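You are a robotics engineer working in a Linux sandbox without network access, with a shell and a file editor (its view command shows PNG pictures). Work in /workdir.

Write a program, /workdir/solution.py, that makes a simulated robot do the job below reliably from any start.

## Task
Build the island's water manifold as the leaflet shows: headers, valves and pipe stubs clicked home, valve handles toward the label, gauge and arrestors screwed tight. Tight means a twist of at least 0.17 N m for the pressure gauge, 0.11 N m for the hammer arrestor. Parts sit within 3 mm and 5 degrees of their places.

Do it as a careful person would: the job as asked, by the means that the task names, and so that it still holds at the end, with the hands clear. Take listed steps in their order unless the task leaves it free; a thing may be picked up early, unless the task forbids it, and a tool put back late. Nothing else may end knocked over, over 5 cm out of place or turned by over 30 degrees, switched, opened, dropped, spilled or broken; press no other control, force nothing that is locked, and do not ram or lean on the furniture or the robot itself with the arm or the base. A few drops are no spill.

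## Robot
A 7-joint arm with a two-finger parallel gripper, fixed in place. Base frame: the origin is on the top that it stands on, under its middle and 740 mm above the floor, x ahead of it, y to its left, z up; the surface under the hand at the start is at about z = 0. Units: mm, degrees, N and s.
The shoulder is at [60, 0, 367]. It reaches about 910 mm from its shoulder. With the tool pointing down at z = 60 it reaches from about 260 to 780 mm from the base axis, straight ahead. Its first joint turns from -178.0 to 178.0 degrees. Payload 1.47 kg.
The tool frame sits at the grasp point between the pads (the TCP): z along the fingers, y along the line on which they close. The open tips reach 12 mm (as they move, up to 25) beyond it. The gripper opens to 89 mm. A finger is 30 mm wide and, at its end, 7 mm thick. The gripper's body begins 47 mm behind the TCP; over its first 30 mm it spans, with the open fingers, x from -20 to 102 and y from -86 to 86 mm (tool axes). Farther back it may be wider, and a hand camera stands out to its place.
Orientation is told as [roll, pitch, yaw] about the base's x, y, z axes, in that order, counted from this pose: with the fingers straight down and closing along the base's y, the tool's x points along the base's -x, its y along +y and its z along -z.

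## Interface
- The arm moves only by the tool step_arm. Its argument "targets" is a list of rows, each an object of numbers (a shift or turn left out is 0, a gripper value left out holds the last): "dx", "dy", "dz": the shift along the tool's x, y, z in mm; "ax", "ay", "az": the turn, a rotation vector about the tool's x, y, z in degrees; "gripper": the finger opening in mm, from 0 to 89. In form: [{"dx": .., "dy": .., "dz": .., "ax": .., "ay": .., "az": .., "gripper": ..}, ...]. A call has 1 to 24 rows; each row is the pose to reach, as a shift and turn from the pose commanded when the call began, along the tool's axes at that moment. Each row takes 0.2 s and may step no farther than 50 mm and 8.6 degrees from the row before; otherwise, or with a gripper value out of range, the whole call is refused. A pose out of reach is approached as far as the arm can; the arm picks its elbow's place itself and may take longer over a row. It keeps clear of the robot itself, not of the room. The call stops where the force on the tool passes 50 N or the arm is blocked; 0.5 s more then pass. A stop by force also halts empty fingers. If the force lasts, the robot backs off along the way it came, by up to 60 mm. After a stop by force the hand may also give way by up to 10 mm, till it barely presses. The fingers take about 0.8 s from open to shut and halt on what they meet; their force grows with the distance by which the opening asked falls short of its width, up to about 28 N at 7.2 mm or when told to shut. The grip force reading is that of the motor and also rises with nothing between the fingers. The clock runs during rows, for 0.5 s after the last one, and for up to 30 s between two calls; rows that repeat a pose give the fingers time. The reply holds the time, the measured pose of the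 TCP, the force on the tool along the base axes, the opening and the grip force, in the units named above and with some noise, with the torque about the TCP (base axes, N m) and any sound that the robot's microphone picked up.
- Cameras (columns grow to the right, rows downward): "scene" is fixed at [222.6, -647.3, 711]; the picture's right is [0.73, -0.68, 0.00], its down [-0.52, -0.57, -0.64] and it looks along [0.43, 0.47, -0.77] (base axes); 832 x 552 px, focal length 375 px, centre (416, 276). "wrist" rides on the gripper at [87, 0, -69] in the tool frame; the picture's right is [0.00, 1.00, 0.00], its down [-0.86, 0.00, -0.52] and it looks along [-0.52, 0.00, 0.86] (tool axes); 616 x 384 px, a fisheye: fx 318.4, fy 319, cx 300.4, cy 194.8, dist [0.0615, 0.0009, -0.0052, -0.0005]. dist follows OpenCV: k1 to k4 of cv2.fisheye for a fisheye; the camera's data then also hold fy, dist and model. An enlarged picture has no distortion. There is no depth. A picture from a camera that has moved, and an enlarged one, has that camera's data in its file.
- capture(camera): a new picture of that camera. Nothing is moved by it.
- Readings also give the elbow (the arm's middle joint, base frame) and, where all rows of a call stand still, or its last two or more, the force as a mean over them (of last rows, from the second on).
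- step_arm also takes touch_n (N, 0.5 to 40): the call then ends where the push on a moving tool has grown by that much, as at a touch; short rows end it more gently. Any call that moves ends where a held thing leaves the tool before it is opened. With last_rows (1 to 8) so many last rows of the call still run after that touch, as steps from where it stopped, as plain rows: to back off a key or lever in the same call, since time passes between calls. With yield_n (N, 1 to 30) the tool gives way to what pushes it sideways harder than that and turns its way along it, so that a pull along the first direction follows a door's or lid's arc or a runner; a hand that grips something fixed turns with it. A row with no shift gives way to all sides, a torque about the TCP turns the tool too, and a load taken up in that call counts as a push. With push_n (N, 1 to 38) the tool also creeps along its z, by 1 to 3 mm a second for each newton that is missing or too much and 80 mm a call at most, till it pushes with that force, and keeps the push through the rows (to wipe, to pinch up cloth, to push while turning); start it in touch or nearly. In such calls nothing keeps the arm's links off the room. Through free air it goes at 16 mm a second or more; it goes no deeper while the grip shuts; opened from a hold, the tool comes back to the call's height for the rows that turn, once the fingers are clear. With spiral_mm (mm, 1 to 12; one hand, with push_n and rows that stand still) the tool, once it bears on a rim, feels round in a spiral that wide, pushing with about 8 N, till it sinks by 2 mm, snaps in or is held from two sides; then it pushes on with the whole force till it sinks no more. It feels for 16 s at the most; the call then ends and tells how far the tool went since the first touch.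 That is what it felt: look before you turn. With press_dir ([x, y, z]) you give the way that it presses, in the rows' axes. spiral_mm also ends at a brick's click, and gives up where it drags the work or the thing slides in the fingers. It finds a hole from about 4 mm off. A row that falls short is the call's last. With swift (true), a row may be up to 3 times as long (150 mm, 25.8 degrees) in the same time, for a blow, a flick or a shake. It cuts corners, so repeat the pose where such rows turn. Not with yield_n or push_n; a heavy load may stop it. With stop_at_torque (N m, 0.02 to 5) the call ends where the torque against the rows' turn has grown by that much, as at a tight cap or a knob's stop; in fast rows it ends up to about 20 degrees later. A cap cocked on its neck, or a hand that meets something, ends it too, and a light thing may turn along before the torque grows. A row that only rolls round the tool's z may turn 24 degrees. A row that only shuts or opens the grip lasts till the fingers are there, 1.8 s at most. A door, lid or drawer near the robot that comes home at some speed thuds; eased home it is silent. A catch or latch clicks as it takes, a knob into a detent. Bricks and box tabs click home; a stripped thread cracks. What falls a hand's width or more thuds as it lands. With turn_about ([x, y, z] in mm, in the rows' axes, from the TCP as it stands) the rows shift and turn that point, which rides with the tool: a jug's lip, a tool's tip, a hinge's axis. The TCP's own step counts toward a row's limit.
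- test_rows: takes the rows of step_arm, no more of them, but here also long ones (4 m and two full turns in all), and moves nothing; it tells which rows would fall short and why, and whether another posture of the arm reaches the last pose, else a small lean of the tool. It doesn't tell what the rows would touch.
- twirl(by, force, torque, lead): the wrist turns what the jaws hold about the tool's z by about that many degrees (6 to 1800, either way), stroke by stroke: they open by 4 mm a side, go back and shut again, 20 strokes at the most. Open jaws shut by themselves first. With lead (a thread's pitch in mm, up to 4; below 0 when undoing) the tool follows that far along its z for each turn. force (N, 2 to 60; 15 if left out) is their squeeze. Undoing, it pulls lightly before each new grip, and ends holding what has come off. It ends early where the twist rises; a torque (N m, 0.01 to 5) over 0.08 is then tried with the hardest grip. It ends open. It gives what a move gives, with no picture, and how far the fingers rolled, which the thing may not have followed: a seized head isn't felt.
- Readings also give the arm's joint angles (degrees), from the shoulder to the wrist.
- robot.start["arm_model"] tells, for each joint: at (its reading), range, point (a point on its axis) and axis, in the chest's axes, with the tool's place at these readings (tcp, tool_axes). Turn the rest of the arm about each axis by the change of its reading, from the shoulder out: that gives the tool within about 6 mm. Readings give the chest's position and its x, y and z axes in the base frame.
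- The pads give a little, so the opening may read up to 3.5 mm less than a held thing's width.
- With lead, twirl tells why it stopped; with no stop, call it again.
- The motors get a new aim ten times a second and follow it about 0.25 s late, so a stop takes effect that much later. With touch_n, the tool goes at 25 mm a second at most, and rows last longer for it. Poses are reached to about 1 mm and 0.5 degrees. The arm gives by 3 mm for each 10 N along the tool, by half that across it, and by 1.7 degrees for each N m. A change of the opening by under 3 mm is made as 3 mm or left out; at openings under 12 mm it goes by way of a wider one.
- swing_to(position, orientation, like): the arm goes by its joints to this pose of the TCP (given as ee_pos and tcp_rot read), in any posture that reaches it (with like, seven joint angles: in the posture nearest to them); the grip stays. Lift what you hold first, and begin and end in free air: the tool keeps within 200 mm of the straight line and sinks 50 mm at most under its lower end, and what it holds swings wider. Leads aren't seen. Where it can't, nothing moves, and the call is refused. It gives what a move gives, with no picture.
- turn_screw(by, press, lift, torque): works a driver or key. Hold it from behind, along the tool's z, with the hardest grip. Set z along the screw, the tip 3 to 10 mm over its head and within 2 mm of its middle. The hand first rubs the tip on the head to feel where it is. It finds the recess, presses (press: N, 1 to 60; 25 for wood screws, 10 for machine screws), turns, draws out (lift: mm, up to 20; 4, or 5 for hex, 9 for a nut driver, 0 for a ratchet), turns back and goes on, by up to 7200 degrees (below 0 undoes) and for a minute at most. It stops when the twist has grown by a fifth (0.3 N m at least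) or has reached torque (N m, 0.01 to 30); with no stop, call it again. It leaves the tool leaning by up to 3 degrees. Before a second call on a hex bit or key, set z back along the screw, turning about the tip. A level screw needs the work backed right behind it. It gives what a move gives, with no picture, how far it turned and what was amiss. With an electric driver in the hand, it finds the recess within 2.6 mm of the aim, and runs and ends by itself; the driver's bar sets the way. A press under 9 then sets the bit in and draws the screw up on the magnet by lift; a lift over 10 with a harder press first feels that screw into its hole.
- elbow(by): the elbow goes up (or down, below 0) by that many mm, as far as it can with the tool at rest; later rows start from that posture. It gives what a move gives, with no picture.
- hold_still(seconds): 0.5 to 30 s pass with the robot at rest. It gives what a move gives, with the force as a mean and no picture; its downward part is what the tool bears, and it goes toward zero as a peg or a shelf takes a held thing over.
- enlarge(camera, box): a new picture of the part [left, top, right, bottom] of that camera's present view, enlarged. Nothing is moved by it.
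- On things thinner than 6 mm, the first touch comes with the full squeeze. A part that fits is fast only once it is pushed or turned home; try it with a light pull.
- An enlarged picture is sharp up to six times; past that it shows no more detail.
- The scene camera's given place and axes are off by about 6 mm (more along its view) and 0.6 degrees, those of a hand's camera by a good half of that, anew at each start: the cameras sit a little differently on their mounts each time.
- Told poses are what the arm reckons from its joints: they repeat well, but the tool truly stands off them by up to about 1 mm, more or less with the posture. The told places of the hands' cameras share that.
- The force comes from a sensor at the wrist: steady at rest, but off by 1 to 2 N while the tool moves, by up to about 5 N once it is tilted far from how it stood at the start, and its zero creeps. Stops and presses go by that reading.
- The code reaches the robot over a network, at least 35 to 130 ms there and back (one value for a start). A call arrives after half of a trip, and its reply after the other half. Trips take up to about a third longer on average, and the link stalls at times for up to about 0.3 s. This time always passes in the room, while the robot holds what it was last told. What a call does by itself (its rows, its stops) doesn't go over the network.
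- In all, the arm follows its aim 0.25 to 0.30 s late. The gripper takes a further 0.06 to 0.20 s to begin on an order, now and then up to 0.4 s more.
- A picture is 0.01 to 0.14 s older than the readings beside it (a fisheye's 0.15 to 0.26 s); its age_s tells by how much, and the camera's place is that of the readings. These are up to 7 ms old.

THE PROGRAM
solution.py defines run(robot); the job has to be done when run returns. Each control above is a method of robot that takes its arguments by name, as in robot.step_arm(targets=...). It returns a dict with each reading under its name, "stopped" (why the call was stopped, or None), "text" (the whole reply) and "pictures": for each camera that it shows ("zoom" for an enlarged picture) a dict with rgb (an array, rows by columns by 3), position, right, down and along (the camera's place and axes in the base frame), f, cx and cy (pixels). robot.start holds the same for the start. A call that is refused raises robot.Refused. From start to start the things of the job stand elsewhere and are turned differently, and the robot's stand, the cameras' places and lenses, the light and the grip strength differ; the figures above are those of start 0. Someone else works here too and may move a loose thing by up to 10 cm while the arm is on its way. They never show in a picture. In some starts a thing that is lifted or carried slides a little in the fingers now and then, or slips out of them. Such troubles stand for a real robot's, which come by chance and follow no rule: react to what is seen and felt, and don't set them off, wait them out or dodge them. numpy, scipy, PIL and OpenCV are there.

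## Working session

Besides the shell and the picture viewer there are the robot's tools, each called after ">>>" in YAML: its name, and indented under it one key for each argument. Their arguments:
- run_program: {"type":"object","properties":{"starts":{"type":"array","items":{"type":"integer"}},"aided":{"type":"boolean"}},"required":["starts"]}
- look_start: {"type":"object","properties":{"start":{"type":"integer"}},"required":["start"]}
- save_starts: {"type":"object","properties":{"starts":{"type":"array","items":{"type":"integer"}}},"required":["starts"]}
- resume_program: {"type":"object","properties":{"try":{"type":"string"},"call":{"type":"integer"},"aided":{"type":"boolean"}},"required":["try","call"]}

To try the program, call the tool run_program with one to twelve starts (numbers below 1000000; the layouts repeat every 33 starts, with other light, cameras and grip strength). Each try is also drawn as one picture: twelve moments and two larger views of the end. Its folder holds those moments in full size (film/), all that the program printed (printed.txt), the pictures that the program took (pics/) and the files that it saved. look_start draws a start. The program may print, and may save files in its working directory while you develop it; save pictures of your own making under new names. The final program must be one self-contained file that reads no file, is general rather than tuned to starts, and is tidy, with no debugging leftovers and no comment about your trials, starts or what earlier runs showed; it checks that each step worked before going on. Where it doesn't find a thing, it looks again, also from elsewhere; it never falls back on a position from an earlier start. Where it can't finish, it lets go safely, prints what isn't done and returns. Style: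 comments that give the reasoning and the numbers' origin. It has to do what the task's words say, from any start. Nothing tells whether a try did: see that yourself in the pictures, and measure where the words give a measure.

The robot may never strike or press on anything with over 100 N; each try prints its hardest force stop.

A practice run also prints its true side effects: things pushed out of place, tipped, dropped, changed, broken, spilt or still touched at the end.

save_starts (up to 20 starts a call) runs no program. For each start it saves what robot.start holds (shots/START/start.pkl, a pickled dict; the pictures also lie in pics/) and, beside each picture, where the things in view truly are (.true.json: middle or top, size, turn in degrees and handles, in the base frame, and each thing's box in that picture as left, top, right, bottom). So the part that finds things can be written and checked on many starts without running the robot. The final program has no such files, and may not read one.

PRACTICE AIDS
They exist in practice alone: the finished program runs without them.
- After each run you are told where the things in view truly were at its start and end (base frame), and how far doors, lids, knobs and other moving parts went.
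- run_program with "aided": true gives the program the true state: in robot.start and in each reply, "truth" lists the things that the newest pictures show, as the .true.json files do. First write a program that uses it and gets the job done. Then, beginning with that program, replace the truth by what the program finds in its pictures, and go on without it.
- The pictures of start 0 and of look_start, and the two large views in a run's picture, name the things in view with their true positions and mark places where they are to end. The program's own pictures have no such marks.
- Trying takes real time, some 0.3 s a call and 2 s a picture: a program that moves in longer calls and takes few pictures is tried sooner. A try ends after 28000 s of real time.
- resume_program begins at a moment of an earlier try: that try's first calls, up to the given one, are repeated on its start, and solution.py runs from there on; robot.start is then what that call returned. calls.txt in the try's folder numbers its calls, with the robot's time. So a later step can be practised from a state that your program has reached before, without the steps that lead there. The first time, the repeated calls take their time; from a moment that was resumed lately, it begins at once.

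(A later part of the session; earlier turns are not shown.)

```bash
cd /workdir && ls && ls src dev && cat RESUME | head -20 && md5sum solution.py dev/final_v3.py && wc -l src/*.py
```

```text
RESUME
__pycache__
dev
log.txt
pics
runs
shots
solution.py
src
start0
dev:
base0.py
build.py
cal0.py
channel.py
core0.py
det.py
edit.py
ev.py
exp.sh
extreme.py
final_v1.py
final_v2.py
final_v3.py
fix0.npy
fix0b.npy
hold.py
holds.py
ins.py
kin0.py
lg
lib.py
lint.py
mont.py
near.py
plan0.py
planning_low_carry.py
planning_with_pushing.py
py
replay.py
replay2.py
replay3.py
replay4.py
replay5.py
replay6.py
replay7.py
resume_channel.txt
resume_drops.txt
resume_gauge.txt
resume_header154.txt
resume_headerdrops.txt
resume_last.txt
resume_leaning.txt
rig.py
sb
show.py
slips.py
src_v3
src_v3c
strip.py
vis0.py

src:
00_about.py
05_debug.py
10_geometry.py
20_models.py
30_vision.py
35_search.py
40_kinematics.py
45_grasps.py
50_planning.py
60_arm.py
70_bench.py
80_job.py
/workdir/runs/068_start628051/state_survey.pkl
lost = Thing(GAUGE, pose((330, 110, 150))); job.things.append(lost); job.forget(lost); job.restock([GAUGE])
def attempt(f, *a):
    for k in range(4):
        try: return f(*a) or True
        except (Setback, arm.robot.Refused) as e:
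            note("SETBACK", f.__name__, e, "t", _N[0]); job.recover()
            for t in job.things: t.mishaps += t.fallen
def clear(kind):
    job.restock([kind])
    near = [t for t in job.loose(kind) if np.abs(carry(inverse(job.board), t.place)[:2] / (260, 190)).max() < 1 and t.fallen]
    if not near: raise Setback("not found")
    t = near[0]; job.inspect(t)
    truth = arm.robot.capture(camera="wrist").get("truth") or []
    note("FOUND", kind, t.place, t.pose[:3, 2], [x["centre"] for x in truth if kind.name in x["name"] and np.linalg.norm(x["centre"] - t.place) < 60], "t", _N[0])
    job.move_aside(t); t.fallen = False
    note("CLEARED", kind, "t", _N[0])
def stage(kind, x, y, yaw, up, tip):
    t = min(job.loose(kind), key=lambda t: np.linalg.norm(t.place - job.board[:3, 3]))
    view = job.inspect(t)
ad6bc039506d81d977b1ed496a4cafbb  solution.py
c8f32400168fca912cd8f33a2e603482  dev/final_v3.py
    12 src/00_about.py
    37 src/05_debug.py
   141 src/10_geometry.py
   182 src/20_models.py
   296 src/30_vision.py
   432 src/35_search.py
   115 src/40_kinematics.py
    94 src/45_grasps.py
   388 src/50_planning.py
   217 src/60_arm.py
   387 src/70_bench.py
   518 src/80_job.py
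  2819 total
```

```bash
cd /workdir; cat dev/build.py; cat dev/resume_drops.txt
```

```text
c8f32400168fca912cd8f33a2e603482  solution.py
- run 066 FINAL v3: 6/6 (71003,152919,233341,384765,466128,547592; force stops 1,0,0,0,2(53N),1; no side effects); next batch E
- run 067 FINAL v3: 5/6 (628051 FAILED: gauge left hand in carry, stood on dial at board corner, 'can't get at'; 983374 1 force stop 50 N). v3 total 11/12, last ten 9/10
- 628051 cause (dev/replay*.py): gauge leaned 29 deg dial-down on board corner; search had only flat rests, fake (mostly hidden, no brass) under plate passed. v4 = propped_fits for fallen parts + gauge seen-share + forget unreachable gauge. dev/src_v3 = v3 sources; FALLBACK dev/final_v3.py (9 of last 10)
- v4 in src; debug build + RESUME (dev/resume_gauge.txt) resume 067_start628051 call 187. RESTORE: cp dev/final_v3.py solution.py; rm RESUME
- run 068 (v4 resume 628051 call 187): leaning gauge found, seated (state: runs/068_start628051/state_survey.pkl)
import sys,glob,re
src=''.join(open(f).read() for f in sorted(glob.glob('/workdir/src/*.py')))
if 'final' in sys.argv:
    src=''.join(l for l in src.splitlines(True) if '#DBG' not in l)
    src=re.sub(r'\n{4,}','\n\n\n',src)
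    src=re.sub(r'\n{2,}(# -{20,}\n# \w)',r'\n\n\n\1',src)
    src=re.sub(r'\n{3,}( +\S)',r'\n\n\1',src)
open('/workdir/solution.py','w').write(src); compile(src,'s','exec'); print(len(src.splitlines()),'lines')
/workdir/runs/060_start144477/state_survey.pkl
job = Job(arm.robot); arm = job.arm
job.survey(520)
steps = leaflet_steps(job.things[0])
rng, left, plain = np.random.default_rng(int(abs(job.board[1, 3]) * 100)), dict(header=0, gauge=1, arrestor=2, valve=3, stub=3), arm.call
def call(control, aim, **k):
    plain(control, aim, **k)
    if job.held and left[job.held.kind.name] and control == "swing_to" and not arm.empty and rng.random() < (0.3 if job.held.kind.name in ("gauge", "arrestor") else 0.15):
        left[job.held.kind.name] -= 1
        note("STAGED DROP", job.held.kind, arm.tool[:3, 3], "t", _N[0])
        plain("step_arm", arm.aim, targets=[{"gripper": arm.width + 20.0}])
        plain("step_arm", arm.aim, targets=[{"gripper": 0.0}])
arm.call = call
job.build(steps)
job.stand_back()
print("drops left:", left, [(str(s.kind), s.setbacks, str(s.trouble)) for qs in steps for q in qs for s in q if not s.done])
```

```bash
cd /workdir && mv RESUME dev/RESUME_last.txt && python3 dev/build.py final && python3 dev/lint.py; cp solution.py dev/final_v4.py; md5sum solution.py; sed -n 1,420p solution.py
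```

```text
2729 lines
undefined set()
319fbc725b80e28d5726a69c2aded87e  solution.py
"""Builds the island's water manifold in the leaflet's order: headers, gauge and arrestors, valves, stubs.

All things are found in the pictures, by fitting solid models to the rims of their colours. The board
serves to calibrate both cameras. A part is looked at just before it is taken, again in the fingers
over its seat, and a last time when it is built in. A push fit counts as home only at its click, a
thread as tight only by the twist at the wrist. A step that doesn't work is a Setback: the hand gets
clear, what is missing is looked for anew, and the step is tried again.

Lengths are in mm, angles in degrees, forces in N and twists in N m. A plan's costs have no unit: an
easy grasp or posture costs under 1, and one at the edge of what can be done costs 2 to 4.
"""

import contextlib
import functools
import itertools

import cv2
import numpy as np
from scipy.ndimage import distance_transform_edt, map_coordinates
from scipy.spatial import ConvexHull, cKDTree
from scipy.spatial.transform import Rotation


# ---------------------------------------------------------------------------------------------
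# Poses (4 x 4 matrices) and solids
# ---------------------------------------------------------------------------------------------

X, Y, Z = np.eye(3)


def unit(v):
    v = np.asarray(v, float)
    return v / (np.linalg.norm(v, axis=-1, keepdims=True) + 1e-12)


def heading(degrees):
    """The level unit vector at this azimuth."""
    return np.array([np.cos(np.radians(degrees)), np.sin(np.radians(degrees)), 0.0])


def azimuth(v):
    return np.degrees(np.arctan2(v[1], v[0]))


def angle_between(a, b):
    return np.degrees(np.arccos(np.clip(unit(a) @ unit(b), -1, 1)))


def pose(position=(0, 0, 0), rotation=np.eye(3)):
    T = np.eye(4)
    T[:3, :3], T[:3, 3] = rotation, position
    return T


def turn(axis, degrees, about=(0, 0, 0)):
    """The turn about a line through a point."""
    R = Rotation.from_rotvec(np.asarray(axis, float) * np.radians(degrees)).as_matrix()
    return pose(about - R @ about, R)


def frame(position, z, x):
    """The pose with this z axis, and its x axis as near to x as can be."""
    z = unit(z)
    x = unit(np.asarray(x, float) - z * (z @ x))
    return pose(position, np.column_stack([x, np.cross(z, x), z]))


def inverse(T):
    return pose(-T[:3, :3].T @ T[:3, 3], T[:3, :3].T)


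def carry(T, points):
    return np.asarray(points, float) @ T[:3, :3].T + T[:3, 3]


def shifted(T, by):
    return pose(by) @ T


def rotation_vector(T):
    return Rotation.from_matrix(T[:3, :3]).as_rotvec(degrees=True)


def blend(A, B, share):
    """The pose that lies this share of the straight way from A to B."""
    step = inverse(A) @ B
    part = Rotation.from_rotvec(rotation_vector(step) * share, degrees=True).as_matrix()
    return A @ pose(step[:3, 3] * share, part)


def ramp(value, zero, one):
    """Rises from 0 to 1 as value goes from zero to one."""
    return np.clip((value - zero) / (one - zero), 0, 1)


class Solid:
    """A convex piece of a thing, in one colour."""

    def __init__(self, colour, corners):
        self.colour = colour
        self.corners = np.asarray(corners, float)
        self.planes = np.unique(ConvexHull(self.corners).equations.round(4), axis=0)
        self.middle = (self.corners.min(0) + self.corners.max(0)) / 2
        self.radius = np.linalg.norm(self.corners - self.middle, axis=1).max()

    def outside(self, points):
        """How far each point lies outside the piece (a little too low off its edges)."""
        return (points @ self.planes[:, :3].T + self.planes[:, 3]).max(1)

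    def surface(self, spacing):
        """Points all over the piece, about this far apart."""
        axes = [np.linspace(low, high, int((high - low) / spacing) + 2)
                for low, high in zip(self.corners.min(0), self.corners.max(0))]
        points = np.stack(np.meshgrid(*axes), -1).reshape(-1, 3)
        points = points[np.abs(self.outside(points)) < spacing / 2]
        for _ in range(2):
            gaps = points @ self.planes[:, :3].T + self.planes[:, 3]
            points = points - gaps.max(1)[:, None] * self.planes[gaps.argmax(1), :3]
        return points

    def distance(self, origins, directions):
        """How far each ray goes till it enters the piece; inf where it misses."""
        origins, directions = np.broadcast_arrays(origins, directions)
        found = np.full(len(origins), np.inf)
        near = np.linalg.norm(np.cross(self.middle - origins, directions), axis=1) < self.radius
        slope = directions[near] @ self.planes[:, :3].T
        slope[np.abs(slope) < 1e-9] = 1e-9
        reach = -(origins[near] @ self.planes[:, :3].T + self.planes[:, 3]) / slope
        enter = np.where(slope < 0, reach, -np.inf).max(1)
        leave = np.where(slope > 0, reach, np.inf).min(1)
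        found[near] = np.where((enter < leave) & (enter > 0), enter, np.inf)
        return found


def lathe(colour, profile, origin=(0, 0, 0), axis=Z, sides=24):
    """A turned piece from (height, radius) pairs."""
    a = np.arange(sides) * 2 * np.pi / sides
    rings = [np.column_stack([r * np.cos(a), r * np.sin(a), np.full(sides, h)]) for h, r in profile]
    return Solid(colour, carry(frame(origin, axis, np.roll(axis, 1)), np.vstack(rings)))


def box(colour, xs, ys, zs):
    return Solid(colour, list(itertools.product(xs, ys, zs)))


def first_hit(bodies, origins, directions):
    """For each ray: the distance to the nearest piece of (solids, pose) pairs, and its number, or -1."""
    distances = [np.full(len(np.broadcast_arrays(origins, directions)[0]), np.inf)]
    for solids, T in bodies:
        own_origins, own_directions = carry(inverse(T), origins), directions @ T[:3, :3]
        distances += [solid.distance(own_origins, own_directions) for solid in solids]
    distances = np.array(distances)
    return distances.min(0), distances.argmin(0) - 1


# ---------------------------------------------------------------------------------------------
# The shapes of the things, measured from close pictures (mm)
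# ---------------------------------------------------------------------------------------------

# Board frame: origin in the middle of its top, x along the headers toward their caps, y away from
# the ISLAND WATER label. The leaflet has the cold (blue) header next to that label, both brass
# inlets at the COLD and HOT tags, and the gauge on the cold header's outer port.
BOARD_TOP = 18
ROW = {"blue": -40.4, "red": 60.1}
CLIPS = {"blue": (-88, 96), "red": (-14, 96)}
PORTS = {"blue": (-123, -53), "red": (-53,)}
SPIGOTS = {"blue": (5, 65, 125), "red": (65, 125)}
HEADER_MIDDLE = {"blue": -6, "red": 31}
HEADER_LENGTH = {"blue": 308, "red": 236}
CLIP_FLOOR = 3
TUBE_HEIGHT = 21  # of a header's axis over the foot of its collars
PORT_TOP, SPIGOT_TOP = 30, 41  # over that axis


def over_board(board, point):
    return (np.abs(carry(inverse(board), point)[:2]) < (180, 108)).all()


def board_shape():
    solids = [box("wood", (-180, 180), (-108, 108), (-BOARD_TOP, 0)),
              box("white", (-75.3, 75.5), (-104, -79.8), (0, 0.3)),
              box("blue", (-138.3, -93), (-101.9, -81.9), (0, 0.3)),
              box("red", (-134, -89), (50.1, 70.1), (0, 0.3))]
    wall = ((27, 0), (27, 24), (23.5, 24), (20.5, 18), (20.5, 0))
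    for colour, y in ROW.items():
        for x in CLIPS[colour]:
            ends = (x - 13.4, x + 13.4)
            solids.append(box("black", ends, (y - 27, y + 27), (0, 9.5)))
            solids += [Solid("black", [(end, y + side * b, h) for end in ends for b, h in wall])
                       for side in (-1, 1)]
    return solids


def header_shape(colour):
    """Origin on the tube's axis at half its length; x toward the cap, z along the spigots."""
    half, middle = HEADER_LENGTH[colour] / 2, HEADER_MIDDLE[colour]
    solids = [lathe("copper", [(12.6 - half, 14.2), (half - 10, 14.2)], axis=X),
              lathe("copper", [(half - 10, 15.2), (half, 15.2)], axis=X),
              lathe("brass", [(-half, 11), (12.6 - half, 11)], axis=X)]
    solids += [box(colour, (x - middle - 7.7, x - middle + 7.7), (-19.8, 19.8), (-TUBE_HEIGHT, 18.5))
               for x in CLIPS[colour]]
    solids += [lathe("brass", [(8, 11.8), (PORT_TOP, 11.8)], (x - middle, 0, 0)) for x in PORTS[colour]]
    for x in SPIGOTS[colour]:
        foot = (x - middle, 0, 0)
        solids += [lathe("copper", [(8, 11), (19, 11), (22, 8)], foot),
                   lathe("copper", [(22, 7.9), (SPIGOT_TOP - 1.5, 7.9), (SPIGOT_TOP, 7)], foot)]
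    return solids


def valve_shape(colour):
    """Origin in the middle; z along the bore, x toward the handle."""
    cuff = np.array([(8.3, 12), (9.8, 13.15), (28.8, 13.15), (30, 12.2)])
    return [lathe(colour, cuff), lathe(colour, cuff * [-1, 1]),
            lathe("brass", [(-8.3, 11.4), (0, 12.3), (8.3, 11.4)]),
            lathe("brass", [(9, 3.9), (18.5, 3.9)], axis=X, sides=8),
            lathe(colour, [(-14, 2.6), (-12, 4.8), (12, 4.8), (14, 2.6)], (23, 0, 0), Y, sides=8)]


def stub_shape(colour):
    """Origin in the middle; z along the pipe."""
    return [lathe(colour, [(-40, 8), (40, 8)])]


def arrestor_shape():
    """Origin in the middle; the thread is at the lower end of z."""
    return [lathe("copper", [(-29, 9), (-24, 12.5), (41, 12.5), (47, 10), (49, 6)]),
            lathe("brass", [(-38, 9.6), (-29, 9.6)]),
            lathe("brass", [(-49, 5), (-47.5, 6.4), (-38, 6.4)])]


def gauge_shape():
    """Origin in the middle; the thread is at the lower end of z, the dial at the upper."""
    return [lathe("black", [(1.5, 25), (20, 25)]),
            lathe("plain", [(20, 25.4), (25.45, 25.4)]),
            lathe("white", [(25.45, 25.4), (25.5, 25.4)]),
            lathe("brass", [(-6.3, 5.6), (1.5, 5.6)]),
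            lathe("brass", [(-14.8, 9.5), (-6.3, 9.5)]),
            lathe("brass", [(-25.5, 5), (-24, 6.3), (-14.8, 6.3)])]


def leaflet_shape():
    """Origin under the middle of the sheet's lower edge; y toward the struts behind it."""
    return [Solid("white", [(x, y + d, z) for x in (-210, 210) for y, z in ((0, 0), (146, 265))
                            for d in (0, 3)]),
            box("white", (-210, 210), (0, 193), (0, 2)),
            Solid("plain", [(x, y, z) for x in (-130, 130) for y, z in ((6, 2), (120, 205), (190, 2))])]


class Kind:
    """A kind of thing: its shape, how many there are, and the ways in which it can rest.

    A rest is its pose on a surface at z = 0, up to a shift on that surface and a turn about z.
    """

    def __init__(self, name, colour, count, solids, tips, rare_tips=(), foot=0):
        self.name, self.colour, self.count, self.solids = name, colour, count, solids
        self.corners = np.vstack([solid.corners for solid in solids])
        self.radius = np.linalg.norm(np.ptp(self.corners, axis=0)) / 2
        self.spacing = np.clip(self.radius / 40, 3, 6)
        self.round = name in ("gauge", "arrestor", "stub")  # turning it about its z changes nothing
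        # Its ends look alike, but only the lower one, as it is laid out, grips in its seat.
        self.two_ended = name in ("valve", "stub")
        self.rests = [self.resting(tip, foot) for tip in tips] + [self.resting(tip) for tip in rare_tips]
        self.usual = len(tips)
        # The rests in which it may be set down on the way.
        perches = {"header": tips, "gauge": [LYING, *tips], "stub": [UPRIGHT, LYING],
                   "valve": [tips[0], tips[0] @ END_OVER_END]}
        self.perches = [self.resting(tip) for tip in perches.get(name, tips[:1])]

    def __str__(self):
        return f"{self.colour} {self.name}".strip()

    def resting(self, tip, foot=0):
        return shifted(tip, Z * (foot - carry(tip, self.corners)[:, 2].min()))

    def points(self):
        return np.vstack([solid.surface(self.spacing) for solid in self.solids])


UPRIGHT, LYING = np.eye(4), turn(X, 90)
END_OVER_END = turn(X, 180)  # leaves a valve or a stub looking as it did
BOARD = Kind("board", "", 1, board_shape(), [UPRIGHT])
LEAFLET = Kind("leaflet", "", 1, leaflet_shape(), [UPRIGHT])
PIPE_HOLDER = Kind("pipe holder", "", 1, [box("wood", (-125, 125), (-25, 25), (0, 30))], [UPRIGHT])
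GAUGE_HOLDER = Kind("gauge holder", "", 1, [box("wood", (-100, 100), (-22, 22), (0, 24))], [UPRIGHT])
# The gauge stands on its stem, lies on its dial, leans on stem and rim, or stands on its rim.
GAUGE = Kind("gauge", "", 1, gauge_shape(), [UPRIGHT, turn(X, 180)], [turn(X, 54.5), LYING])
ARRESTOR = Kind("arrestor", "", 2, arrestor_shape(), [LYING, UPRIGHT])
HEADERS, VALVES, STUBS = {}, {}, {}
for _colour, _places in SPIGOTS.items():
    # A header that has fallen may also stand on the flat ends of its spigots.
    HEADERS[_colour] = Kind("header", _colour, 1, header_shape(_colour), [UPRIGHT, LYING, turn(X, -90)],
                            [turn(X, 180)])
    # A valve rolls till the end of its handle's bar meets the bench, 3 degrees short of level.
    VALVES[_colour] = Kind("valve", _colour, len(_places), valve_shape(_colour),
                           [turn(Y, -3) @ LYING, UPRIGHT])
    # The floor of the holder's holes is 8 mm over the bench.
    STUBS[_colour] = Kind("stub", _colour, len(_places), stub_shape(_colour), [UPRIGHT],
                          [LYING, UPRIGHT], foot=8)
# Large things come first, since they hide, or look in part like, the small ones.
KINDS = [BOARD, LEAFLET, *HEADERS.values(), PIPE_HOLDER, GAUGE_HOLDER, *VALVES.values(),
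         *STUBS.values(), ARRESTOR, GAUGE]


def fingertip(width):
    """How far the tips reach past the TCP: they ride on 55 mm links, 12 mm out when fully open."""
    return np.sqrt(55 ** 2 - (width / 2 - 9) ** 2) - 30


@functools.cache
def finger_shapes(width):
    """Both fingers and their links in the tool frame, at this opening."""
    inner, tip = width / 2, fingertip(width)
    swing = np.arcsin((inner - 9) / 55) + np.radians(25.5)
    knuckle = (35 + 57 * np.sin(swing), -91 + 57 * np.cos(swing))
    profiles = [[(inner, tip), (inner + 7, tip), (inner + 7, tip - 8), (inner, tip - 8)],
                [(inner, tip - 8), (inner + 11, tip - 8), (inner + 14, tip - 40), (inner, tip - 40)],
                [(inner + 2, tip - 40), (inner + 17, tip - 37), (inner + 33, tip - 56), knuckle,
                 (knuckle[0], knuckle[1] - 12), (42, -98), (12, -76)]]
    return [Solid("plain", [(x, side * y, z) for x in (-15, 15) for y, z in profile])
            for profile in profiles for side in (-1, 1)]


# The gripper's body, its flange with the cable's plug, the box on its back, the camera on its arm.
HAND_BODY = [Solid("plain", [(sx * x, sy * y, z) for sx in (-1, 1) for sy in (-1, 1)
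                             for x, y, z in ((22, 40, -47), (30, 51, -80), (37, 51, -150))]),
             box("plain", (-42, 42), (-58, 42), (-190, -150)),
             box("plain", (-56, -30), (-30, 30), (-122, -78)),
             Solid("plain", [(x, y, z) for y in (-24, 24) for x, z in (
                 (66, -78), (103, -55), (119, -82), (82, -106), (30, -160), (30, -135))])]
CAMERA = frame((87, 0, -69), (-0.517, 0, 0.856), Y)
# The robot's own stand: plate, post under it, column and the pole at its back.
PLATE = box("plain", (-137, 137.5), (-131.5, 215.5), (68, 103))
STAND = [PLATE, lathe("plain", [(0, 92), (68, 92)]), lathe("plain", [(103, 66), (440, 66)], (60, 0, 0)),
         lathe("plain", [(103, 36), (900, 36)], (-100, 170, 0))]


# ---------------------------------------------------------------------------------------------
# Seeing
# ---------------------------------------------------------------------------------------------

MATERIALS = ["blue", "red", "copper", "brass", "wood", "white", "black"]


def colour_share(colour, rgb):
    """How much (0 to 1) white-balanced pixels look like this material.

    Measured hues: red -5 to 8, copper 12 to 26, brass 33 to 46, blue near 215. Wood shares the
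    hue of brass, but its saturation stays under 0.5; the bench's stays under 0.2.
    """
    hsv = cv2.cvtColor(np.float32(rgb).reshape(1, -1, 3), cv2.COLOR_RGB2HSV).reshape(rgb.shape)
    hue, saturation, value = (hsv[..., 0] + 60) % 360 - 60, hsv[..., 1], hsv[..., 2]
    hues, saturations = {
        "blue": ((185, 200, 235, 250), (0.17, 0.35, 1.1, 1.2)),
        "red": ((-30, -15, 7, 12), (0.22, 0.42, 1.1, 1.2)),
        "copper": ((7, 12, 26, 31), (0.30, 0.50, 1.1, 1.2)),
        "brass": ((25, 31, 52, 62), (0.46, 0.58, 1.1, 1.2)),
        "wood": ((22, 28, 42, 52), (0.17, 0.27, 0.52, 0.62)),
        "grey": ((-99, -98, 398, 399), (-1, -0.9, 0.17, 0.28)),
    }[colour]
    return (ramp(hue, *hues[:2]) * ramp(hue, hues[3], hues[2])
            * ramp(saturation, *saturations[:2]) * ramp(saturation, saturations[3], saturations[2])
            * ramp(value, 12, 30))


def edge_share(colour, inside, outside):
    """How much (0 to 1) a pair of colours looks like the rim of a piece of this material."""
    light_in, light_out = inside.mean(-1) + 4, outside.mean(-1) + 4
    if colour == "black":
        return ramp(light_in / light_out, 0.96, 0.76) * ramp(np.ptp(inside, axis=-1), 40, 22)
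    if colour == "white":
        paler = ramp(inside.min(-1) / (outside.min(-1) + 4), 1.05, 1.3)
        return paler * colour_share("grey", inside)
    own, other = colour_share(colour, inside), colour_share(colour, outside)
    if colour in ("copper", "brass"):
        # Glare on metal is no rim, but metal in glare against a darker ground is one.
        other = np.maximum(other, ramp(light_out / light_in, 1.15, 1.5) * ramp(light_out, 170, 215))
        own = np.maximum(own, 0.5 * ramp(light_in, 205, 235))
    return np.clip(own - other, 0, 1)


class View:
    """A picture, with its camera's place corrected by the calibration."""

    def __init__(self, picture, carrier, mount, grey, hiders):
        axes = np.column_stack([picture["right"], picture["down"], picture["along"]])
        self.told = pose(picture["position"], Rotation.from_matrix(axes).as_matrix())
        self.picture, self.carrier = picture, carrier
        self.correct(mount)
        self.focal = np.array([picture["f"], picture.get("fy", picture["f"])])
        self.centre = np.array([picture["cx"], picture["cy"]]) - 0.5  # pixels count from a corner
        self.bend = picture.get("dist")
        self.rgb = np.float32(picture["rgb"] / grey)
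        self.smooth = cv2.GaussianBlur(self.rgb, (0, 0), 0.8)
        self.size = np.array(self.rgb.shape[1::-1])
        self.hiders = list(hiders)  # (solids, pose) of the fingers and what else is in the way

    def correct(self, mount):
        """mount takes the camera from its told place to its true one, in its carrier's frame."""
        self.pose = self.carrier @ mount @ inverse(self.carrier) @ self.told

    @property
    def eye(self):
        return self.pose[:3, 3]

    def bent(self, angle):
        """OpenCV's fisheye model: the factor by which it stretches an angle off the axis."""
        return np.polyval(np.r_[self.bend[::-1], 1], angle * angle)

    def pixels(self, points):
        own = (np.asarray(points, float) - self.eye) @ self.pose[:3, :3]
        if self.bend is None:
            return own[..., :2] / np.maximum(own[..., 2:], 1) * self.focal + self.centre
        off = np.hypot(own[..., 0], own[..., 1]) + 1e-9
        angle = np.minimum(np.arctan2(off, own[..., 2]), 1.5)
        return own[..., :2] * (angle * self.bent(angle) / off)[..., None] * self.focal + self.centre

    def rays(self, pixels):
        flat = (np.asarray(pixels, float) - self.centre) / self.focal
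```

```bash
cd /workdir && diff dev/final_v3.py solution.py
```

```text
234,235c234,235
<             lathe("plain", [(20, 25.4), (25, 25.4)]),
<             lathe("white", [(25, 25.4), (25.5, 25.4)]),
---
>             lathe("plain", [(20, 25.4), (25.45, 25.4)]),
>             lathe("white", [(25.45, 25.4), (25.5, 25.4)]),
266c266
<         perches = {"header": tips, "gauge": [LYING, UPRIGHT], "stub": [UPRIGHT, LYING],
---
>         perches = {"header": tips, "gauge": [LYING, *tips], "stub": [UPRIGHT, LYING],
775a776,799
> def propped_fits(views, kind, T, level, others):
>     """(pose, support) pairs for a small part that lies about as at T, but with one side up on something.
> 
>     On the board's edge, 18 mm high, the parts slope by 10 to 40 degrees; a fit follows some 6 of them.
>     """
>     def propped(T, tolerance):
>         """Whether it stands on the level, and touches something else higher up without cutting into it."""
>         points = carry(T, kind.points)
>         raised = points[points[:, 2] > level + 1.5 * tolerance]
>         gap = min([solid.outside(carry(inverse(at), raised)).min() for solids, at in others for solid in solids],
>                   default=np.inf)
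>         return max(abs(gap), abs(points[:, 2].min() - level)) < tolerance
> 
>     sides = range(0, 360, 60) if abs(T[2, 2]) > 0.5 else azimuth(T[:3, 2]) + np.array([90, 270])
>     sight = views[0].eye - T[:3, 3]  # raised along this line, it keeps its place in the picture
>     for side, slope in itertools.product(sides, (12, 24, 36)):
>         start = turn(heading(side), slope, T[:3, 3]) @ T
>         start = shifted(start, sight / sight[2] * (level - carry(start, kind.corners)[:, 2].min()))
>         if propped(start, 9):
>             fitted, met = fit(views, kind.solids, start, resting_freedoms(kind, start, 3), 7, others)
>             if propped(fitted, 3.5):
>                 yield fitted, met
> 
> 
779c803
<     def __init__(self, kind, T, built=False):
---
>     def __init__(self, kind, T, built=False, fallen=False):
780a805
>         self.fallen = fallen  # it may then rest in any way
819c844,845
<     return apart < max(10, kind.radius / 8) and abs(abs(A[2, 2]) - abs(B[2, 2])) < 0.3
---
>     rises = np.abs([A[2, 2], B[2, 2]]) if kind.two_ended else [A[2, 2], B[2, 2]]
>     return apart < max(10, kind.radius / 8) and np.ptp(rises) < 0.3
838a865,872
> def brass_on_dial(views, T):
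>     """Whether brass shows where a gauge at this pose has its dial: its back, stem and all, can pass for that."""
>     dial = carry(T, [Z * 25.5 + heading(side) * radius for side in range(0, 360, 20) for radius in (4, 9, 14, 19)])
>     pixels = [(view, view.pixels(dial)) for view in views if (view.eye - dial[0]) @ T[:3, 2] > 0]
>     shares = [colour_share("brass", view.colours(at)) * view.shows(at) for view, at in pixels]
>     return bool(shares) and np.mean(shares) > 0.05
> 
> 
844a879
>     fallen = any(phantom.kind is kind for phantom in phantoms)
856a892,900
>     def enter(T, met):
>         like, seen = likeness(views, kind, T)
>         doubt = 0.12 * sum(phantom.kind is kind and alike(kind, T, phantom.pose) for phantom in phantoms)
>         doubt -= 0.2 * (kind is LEAFLET)  # its print takes this much from its likeness
>         if kind is GAUGE:
>             # A piece of it is just light beside dark, as any edge is; so three quarters have to show.
>             doubt += (met + like) * ramp(seen, 0.75, 0) + brass_on_dial(best_views(views, kind, T, 2), T)
>         checked.append((met + like - doubt, Thing(kind, T, fallen=fallen)))
> 
864,865c908,909
<             fitted, met = fit(best_views(views, kind, T, 3), kind.solids, T, resting_freedoms(kind, T),
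<                               max(6, kind.radius / 12), neighbours(known, kind, T))
---
>             enter(*fit(best_views(views, kind, T, 3), kind.solids, T, resting_freedoms(kind, T),
>                        max(6, kind.radius / 12), neighbours(known, kind, T)))
867,869d910
<             doubt = 0.12 * sum(phantom.kind is kind and alike(kind, fitted, phantom.pose) for phantom in phantoms)
<             doubt -= 0.2 * (kind is LEAFLET)  # its print takes this much from its likeness
<             checked.append((met + likeness(views, kind, fitted)[0] - doubt, Thing(kind, fitted)))
881d921
<     fallen = any(phantom.kind is kind for phantom in phantoms)  # it may then rest in any way
883a924,928
>     if fallen and kind.name in HOLDS and len(best(SURE)) < wanted:
>         for _, thing in sorted(checked, key=lambda entry: -entry[0])[:wanted + 5]:
>             T, level = thing.pose, BOARD_TOP * over_board(boards[0].pose, thing.place)
>             for entry in propped_fits(best_views(views, kind, T, 3), kind, T, level, neighbours(known, kind, T)):
>                 enter(*entry)
941c986,989
<     tipped, met = max((fit(views, kind.solids, T, freedoms, 7, others) for T in starts), key=lambda entry: entry[1])
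---
>     fits = [fit(views, kind.solids, start, freedoms, 7, others) for start in starts]
>     if thing.fallen and kind.name in HOLDS:
>         fits += propped_fits(views, kind, T, level, others)
>     tipped, met = max(fits, key=lambda entry: entry[1])
1977c2025
<         if met >= (0.35 if thing.kind is GAUGE else CONFIRMED):
---
>         if met >= (0.3 if thing.kind is GAUGE else CONFIRMED):
2017c2065,2068
<         view = self.go_and_look(thing.place, 180 + thing.kind.radius)
---
>         # How a fallen part slopes shows only in a second look: from the side, and after each trouble from another.
>         side = azimuth(thing.place - SHOULDER) + 130 * (thing.mishaps + len(self.phantoms))
>         views = [self.go_and_look(thing.place, 180 + thing.kind.radius, bearing=bearing)
>                  for bearing in ([side, None] if thing.fallen else [None])]
2019,2020c2070,2071
<         self.review([view], [other for other in self.things
<                              if np.linalg.norm(other.place - thing.place) < reach + other.kind.radius])
---
>         self.review(views, [other for other in self.things
>                             if np.linalg.norm(other.place - thing.place) < reach + other.kind.radius])
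2023c2074
<         return view
---
>         return views[-1]
2045c2096,2097
<         if np.linalg.norm(shift) > 5 or abs(yaw) > 6:  # more than the open fingers have to spare
---
>         # More than this the open fingers don't have to spare; a steep part's yaw matters less.
>         if np.linalg.norm(shift) > 5 or abs(yaw) * np.linalg.norm(planned[:2, lengthwise]) > 6:
2318a2371,2372
>             if thing.kind is GAUGE:  # in a nook, a shadow may have passed for it
>                 self.forget(thing)
```

```bash
cd /workdir && ls runs | tail -30; cat src/05_debug.py; tail -60 src/80_job.py; cp dev/resume_drops.txt RESUME; python3 dev/build.py
```

```text
058_start569302
058_start61207
058_start777781
058_start958424
059_start144477
060_start144477
061_start144477
062_start144477
063_start144477
064_start165007
064_start256649
064_start33001
064_start396009
064_start660010
064_start77391
065_start256649
066_start152919
066_start233341
066_start384765
066_start466128
066_start547592
066_start71003
067_start628051
067_start709416
067_start790883
067_start871247
067_start952610
067_start983374
068_start628051
069_start628051
import numpy as np, pickle, time, traceback, os, resource  #DBG
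_LOG = {}  #DBG
np.set_printoptions(precision=1, suppress=True, linewidth=200)  #DBG
def note(*a, to="log.txt"):  #DBG
    if to not in _LOG: _LOG[to] = open(to, "w")  #DBG
    print(*[f"{x:.2f}" if isinstance(x, float) else str(x) for x in a], file=_LOG[to], flush=True)  #DBG
_N = [0, None, None, None]  #DBG
def trace(arm, control, k, r, aim):  #DBG
    o = {a: b for a, b in k.items() if a not in ("targets", "position", "orientation", "like", "seconds", "press_dir")}  #DBG
    x = {a: str(b)[:90] for a, b in r.items() if b and (a in ("stopped", "heard") or a.startswith("out of"))}  #DBG
    note(r["t"], control, len(k.get("targets", "")) or "", o or "", arm.tool[:3, 3], "e", (arm.tool - aim)[:3, 3], "F", arm.force, "M", (arm.torque * 100).round(), "w", arm.width, "q", arm.joints.round().astype(int), x or "", to="trace.txt")  #DBG
    if x: note("   !", r["t"], control, o or "", x)  #DBG
    _N[0] = r["t"]  #DBG
def off(A, B):  #DBG
    return f"d={B[:3, 3] - A[:3, 3]} r={rotation_vector(B @ inverse(A))}"  #DBG
def record(tag, arm, views, kind, T, others, fitted, met):  #DBG
    number = lambda solids: next(i for i, k in enumerate(KINDS) if k.solids is solids)  #DBG
    pickle.dump(dict(tag=tag, t=_N[0], cams={c.name: (c.mount, c.grey) for c in (arm.wrist, arm.scene)}, kind=KINDS.index(kind), T=T, fitted=fitted, met=met, others=[(number(s), P) for s, P in others], width=arm.width, truth=_N[2], drift=_N[3], tool=arm.tool,  #DBG
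                     views=[(np.array(v.picture["position"]), np.array(v.picture["along"]), v.picture["f"], int(v.picture["rgb"][::16, ::16].sum()), v.carrier, v.state) for v in views]), open("fits.pkl", "ab"))  #DBG
def guarded(f):  #DBG
    def g(robot):  #DBG
        try: (resumed if os.path.exists("/workdir/RESUME") else f)(robot)  #DBG
        except Exception: note(traceback.format_exc()); print("CRASH", traceback.format_exc()[-300:])  #DBG
        note("END t", _N[0], "cpu", time.process_time(), "MB", resource.getrusage(0).ru_maxrss // 1024)  #DBG
    return g  #DBG
def resumed(robot):  #DBG
    path, script = open("/workdir/RESUME").read().split("\n", 1)  #DBG
    class Again:  #DBG
        start = dict(robot.hold_still(seconds=0.5), pictures={c: robot.capture(camera=c)["pictures"][c] for c in ("wrist", "scene")})  #DBG
        def __getattr__(self, name): return getattr(robot, name)  #DBG
    d, job = pickle.load(open(path, "rb")), Job(Again())  #DBG
    for c in (job.arm.wrist, job.arm.scene): c.mount, c.grey = d["cams"][c.name]  #DBG
    for i, T, built, clicked in d["things"]: job.things.append(Thing(KINDS[i], T, built)); job.things[-1].clicked = clicked  #DBG
    job.traces, steps = d["traces"], leaflet_steps(job.things[0])  #DBG
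    seats = [s for qs in steps for q in qs for s in q]  #DBG
    for s, (part, done) in zip(seats, d["seats"]): s.part, s.done = part and job.things[part], done  #DBG
    exec(script, dict(globals(), job=job, steps=steps, seats=seats, arm=job.arm))  #DBG
            seat.setbacks += 1
            seat.trouble = setback
            if thing or seat.part:
                (thing or seat.part).mishaps += 1
            self.recover()

    def build(self, steps):
        """Works through the steps in their order. A seat is given up after so many setbacks."""
        for queues in steps:
            while True:
                waiting = [[seat for seat in queue if not seat.done and seat.setbacks < PATIENCE
                            and (not isinstance(seat.base, Seat) or seat.base.done)] for queue in queues]
                seats = [queue[0] for queue in waiting if queue]
                if not seats:
                    break
                pickle.dump(self.snapshot(steps), open(f"state_{_N[0]:.1f}.pkl", "wb"))  #DBG
                self.advance(seats)

    def stand_back(self):
        """Takes the open hand well away from the work."""
        self.recover()
        with contextlib.suppress(Setback, self.arm.robot.Refused):  # it is clear of everything already
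            self.go_and_look(self.board[:3, 3], 450)

    def snapshot(self, steps):  #DBG
        seats = [s for qs in steps for q in qs for s in q]  #DBG
        return dict(cams={c.name: (c.mount, c.grey) for c in (self.arm.wrist, self.arm.scene)}, traces=self.traces, things=[(KINDS.index(t.kind), t.pose, t.built, t.clicked) for t in self.things],  #DBG
                    seats=[(s.part and self.things.index(s.part), s.done) for s in seats])  #DBG


@guarded  #DBG
def run(robot):
    job = Job(robot)
    for height in (520, 570, 470):
        try:
            job.survey(height)
            break
        except (Setback, robot.Refused) as setback:
            note("SETBACK survey", setback)  #DBG
            trouble = setback
    else:
        print(f"Nothing is done: {trouble}.")
        return
    steps = leaflet_steps(job.things[0])
    seats = [seat for queues in steps for queue in queues for seat in queue]
    try:
        job.build(steps)
        # The hand has worked close by the stubs and their valves' handles, so each is looked at once more.
        for seat in seats:
            seat.done &= seat.kind.name != "stub"
        job.build(steps)
    except Exception as error:  # whatever it is, the hand still has to let go and get clear
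        note(traceback.format_exc())  #DBG
        print(f"The work is broken off: {error!r}.")
    job.stand_back()
    for seat in seats:
        if not seat.done:
            print(f"Not done: one {seat.kind} ({seat.trouble}).")
    if all(seat.done for seat in seats):
        print("The manifold is built.")
2819 lines
```

>>> resume_program:
  try: "066_start152919"
  call: 1

```text
start 152919: the program ran to its end; ended at 3310 s after 2060 calls; force stops 0; side effects: none; picture: runs/070_start152919/film.png
truly, at the start (base frame, mm): cold header middle [488.0, 151.0, 31.0], turned 173.0 degrees; hot header middle [406.0, 355.0, 20.0], turned -180.0 degrees; hammer arrestor middle [310.0, 109.0, 13.0], turned -106.0 degrees; hammer arrestor middle [186.0, 334.0, 13.0], turned -99.0 degrees; pressure gauge middle [247.0, 107.0, 26.0], turned 79.0 degrees; blue valve middle [311.0, -524.0, 13.0], turned 93.0 degrees; blue valve middle [462.0, -455.0, 13.0], turned -12.0 degrees; blue valve middle [189.0, -377.0, 13.0], turned 121.0 degrees; red valve middle [305.0, -422.0, 13.0], turned 26.0 degrees; red valve middle [385.0, -372.0, 13.0], turned 2.0 degrees; blue pipe stub middle [182.0, -620.0, 48.0], turned -83.0 degrees; blue pipe stub middle [281.0, -607.0, 48.0], turned -83.0 degrees; blue pipe stub middle [380.0, -594.0, 48.0], turned -83.0 degrees; red pipe stub middle [231.0, -614.0, 48.0], turned -83.0 degrees; red pipe stub middle [331.0, -601.0, 48.0], turned -83.0 degrees; gauge holder middle [310.0, 265.0, 12.0], turned -90.0 degrees
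truly, at the end (base frame, mm): cold header middle [215.0, -154.0, 52.0], turned -90.0 degrees; hot header middle [315.0, -190.0, 52.0], turned -90.0 degrees; hammer arrestor middle [315.0, -107.0, 109.0], turned 99.0 degrees; hammer arrestor middle [215.0, -107.0, 109.0], turned -131.0 degrees; pressure gauge middle [215.0, -37.0, 86.0], turned 14.0 degrees; blue valve middle [207.0, -165.0, 93.0], turned -89.0 degrees; blue valve middle [207.0, -225.0, 93.0], turned -91.0 degrees; blue valve middle [208.0, -285.0, 93.0], turned -90.0 degrees; red valve middle [307.0, -225.0, 93.0], turned -89.0 degrees; red valve middle [307.0, -285.0, 93.0], turned -89.0 degrees; blue pipe stub middle [215.0, -165.0, 143.0], turned 110.0 degrees; blue pipe stub middle [215.0, -225.0, 143.0], turned -99.0 degrees; blue pipe stub middle [216.0, -285.0, 143.0], turned 106.0 degrees; red pipe stub middle [315.0, -225.0, 143.0], turned 159.0 degrees; red pipe stub middle [315.0, -285.0, 143.0], turned 168.0 degrees; manifold leaflet middle [554.0, -174.0, 133.0], turned -84.0 degrees
truly, parts that move: battery charger battery release key turns from 0 (shut) to 12 (open) degrees: -0 at the start, -0 to -0 on the way, -0 at the end
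drops left: {'header': 0, 'gauge': 1, 'arrestor': 0, 'valve': 0, 'stub': 0} []
```

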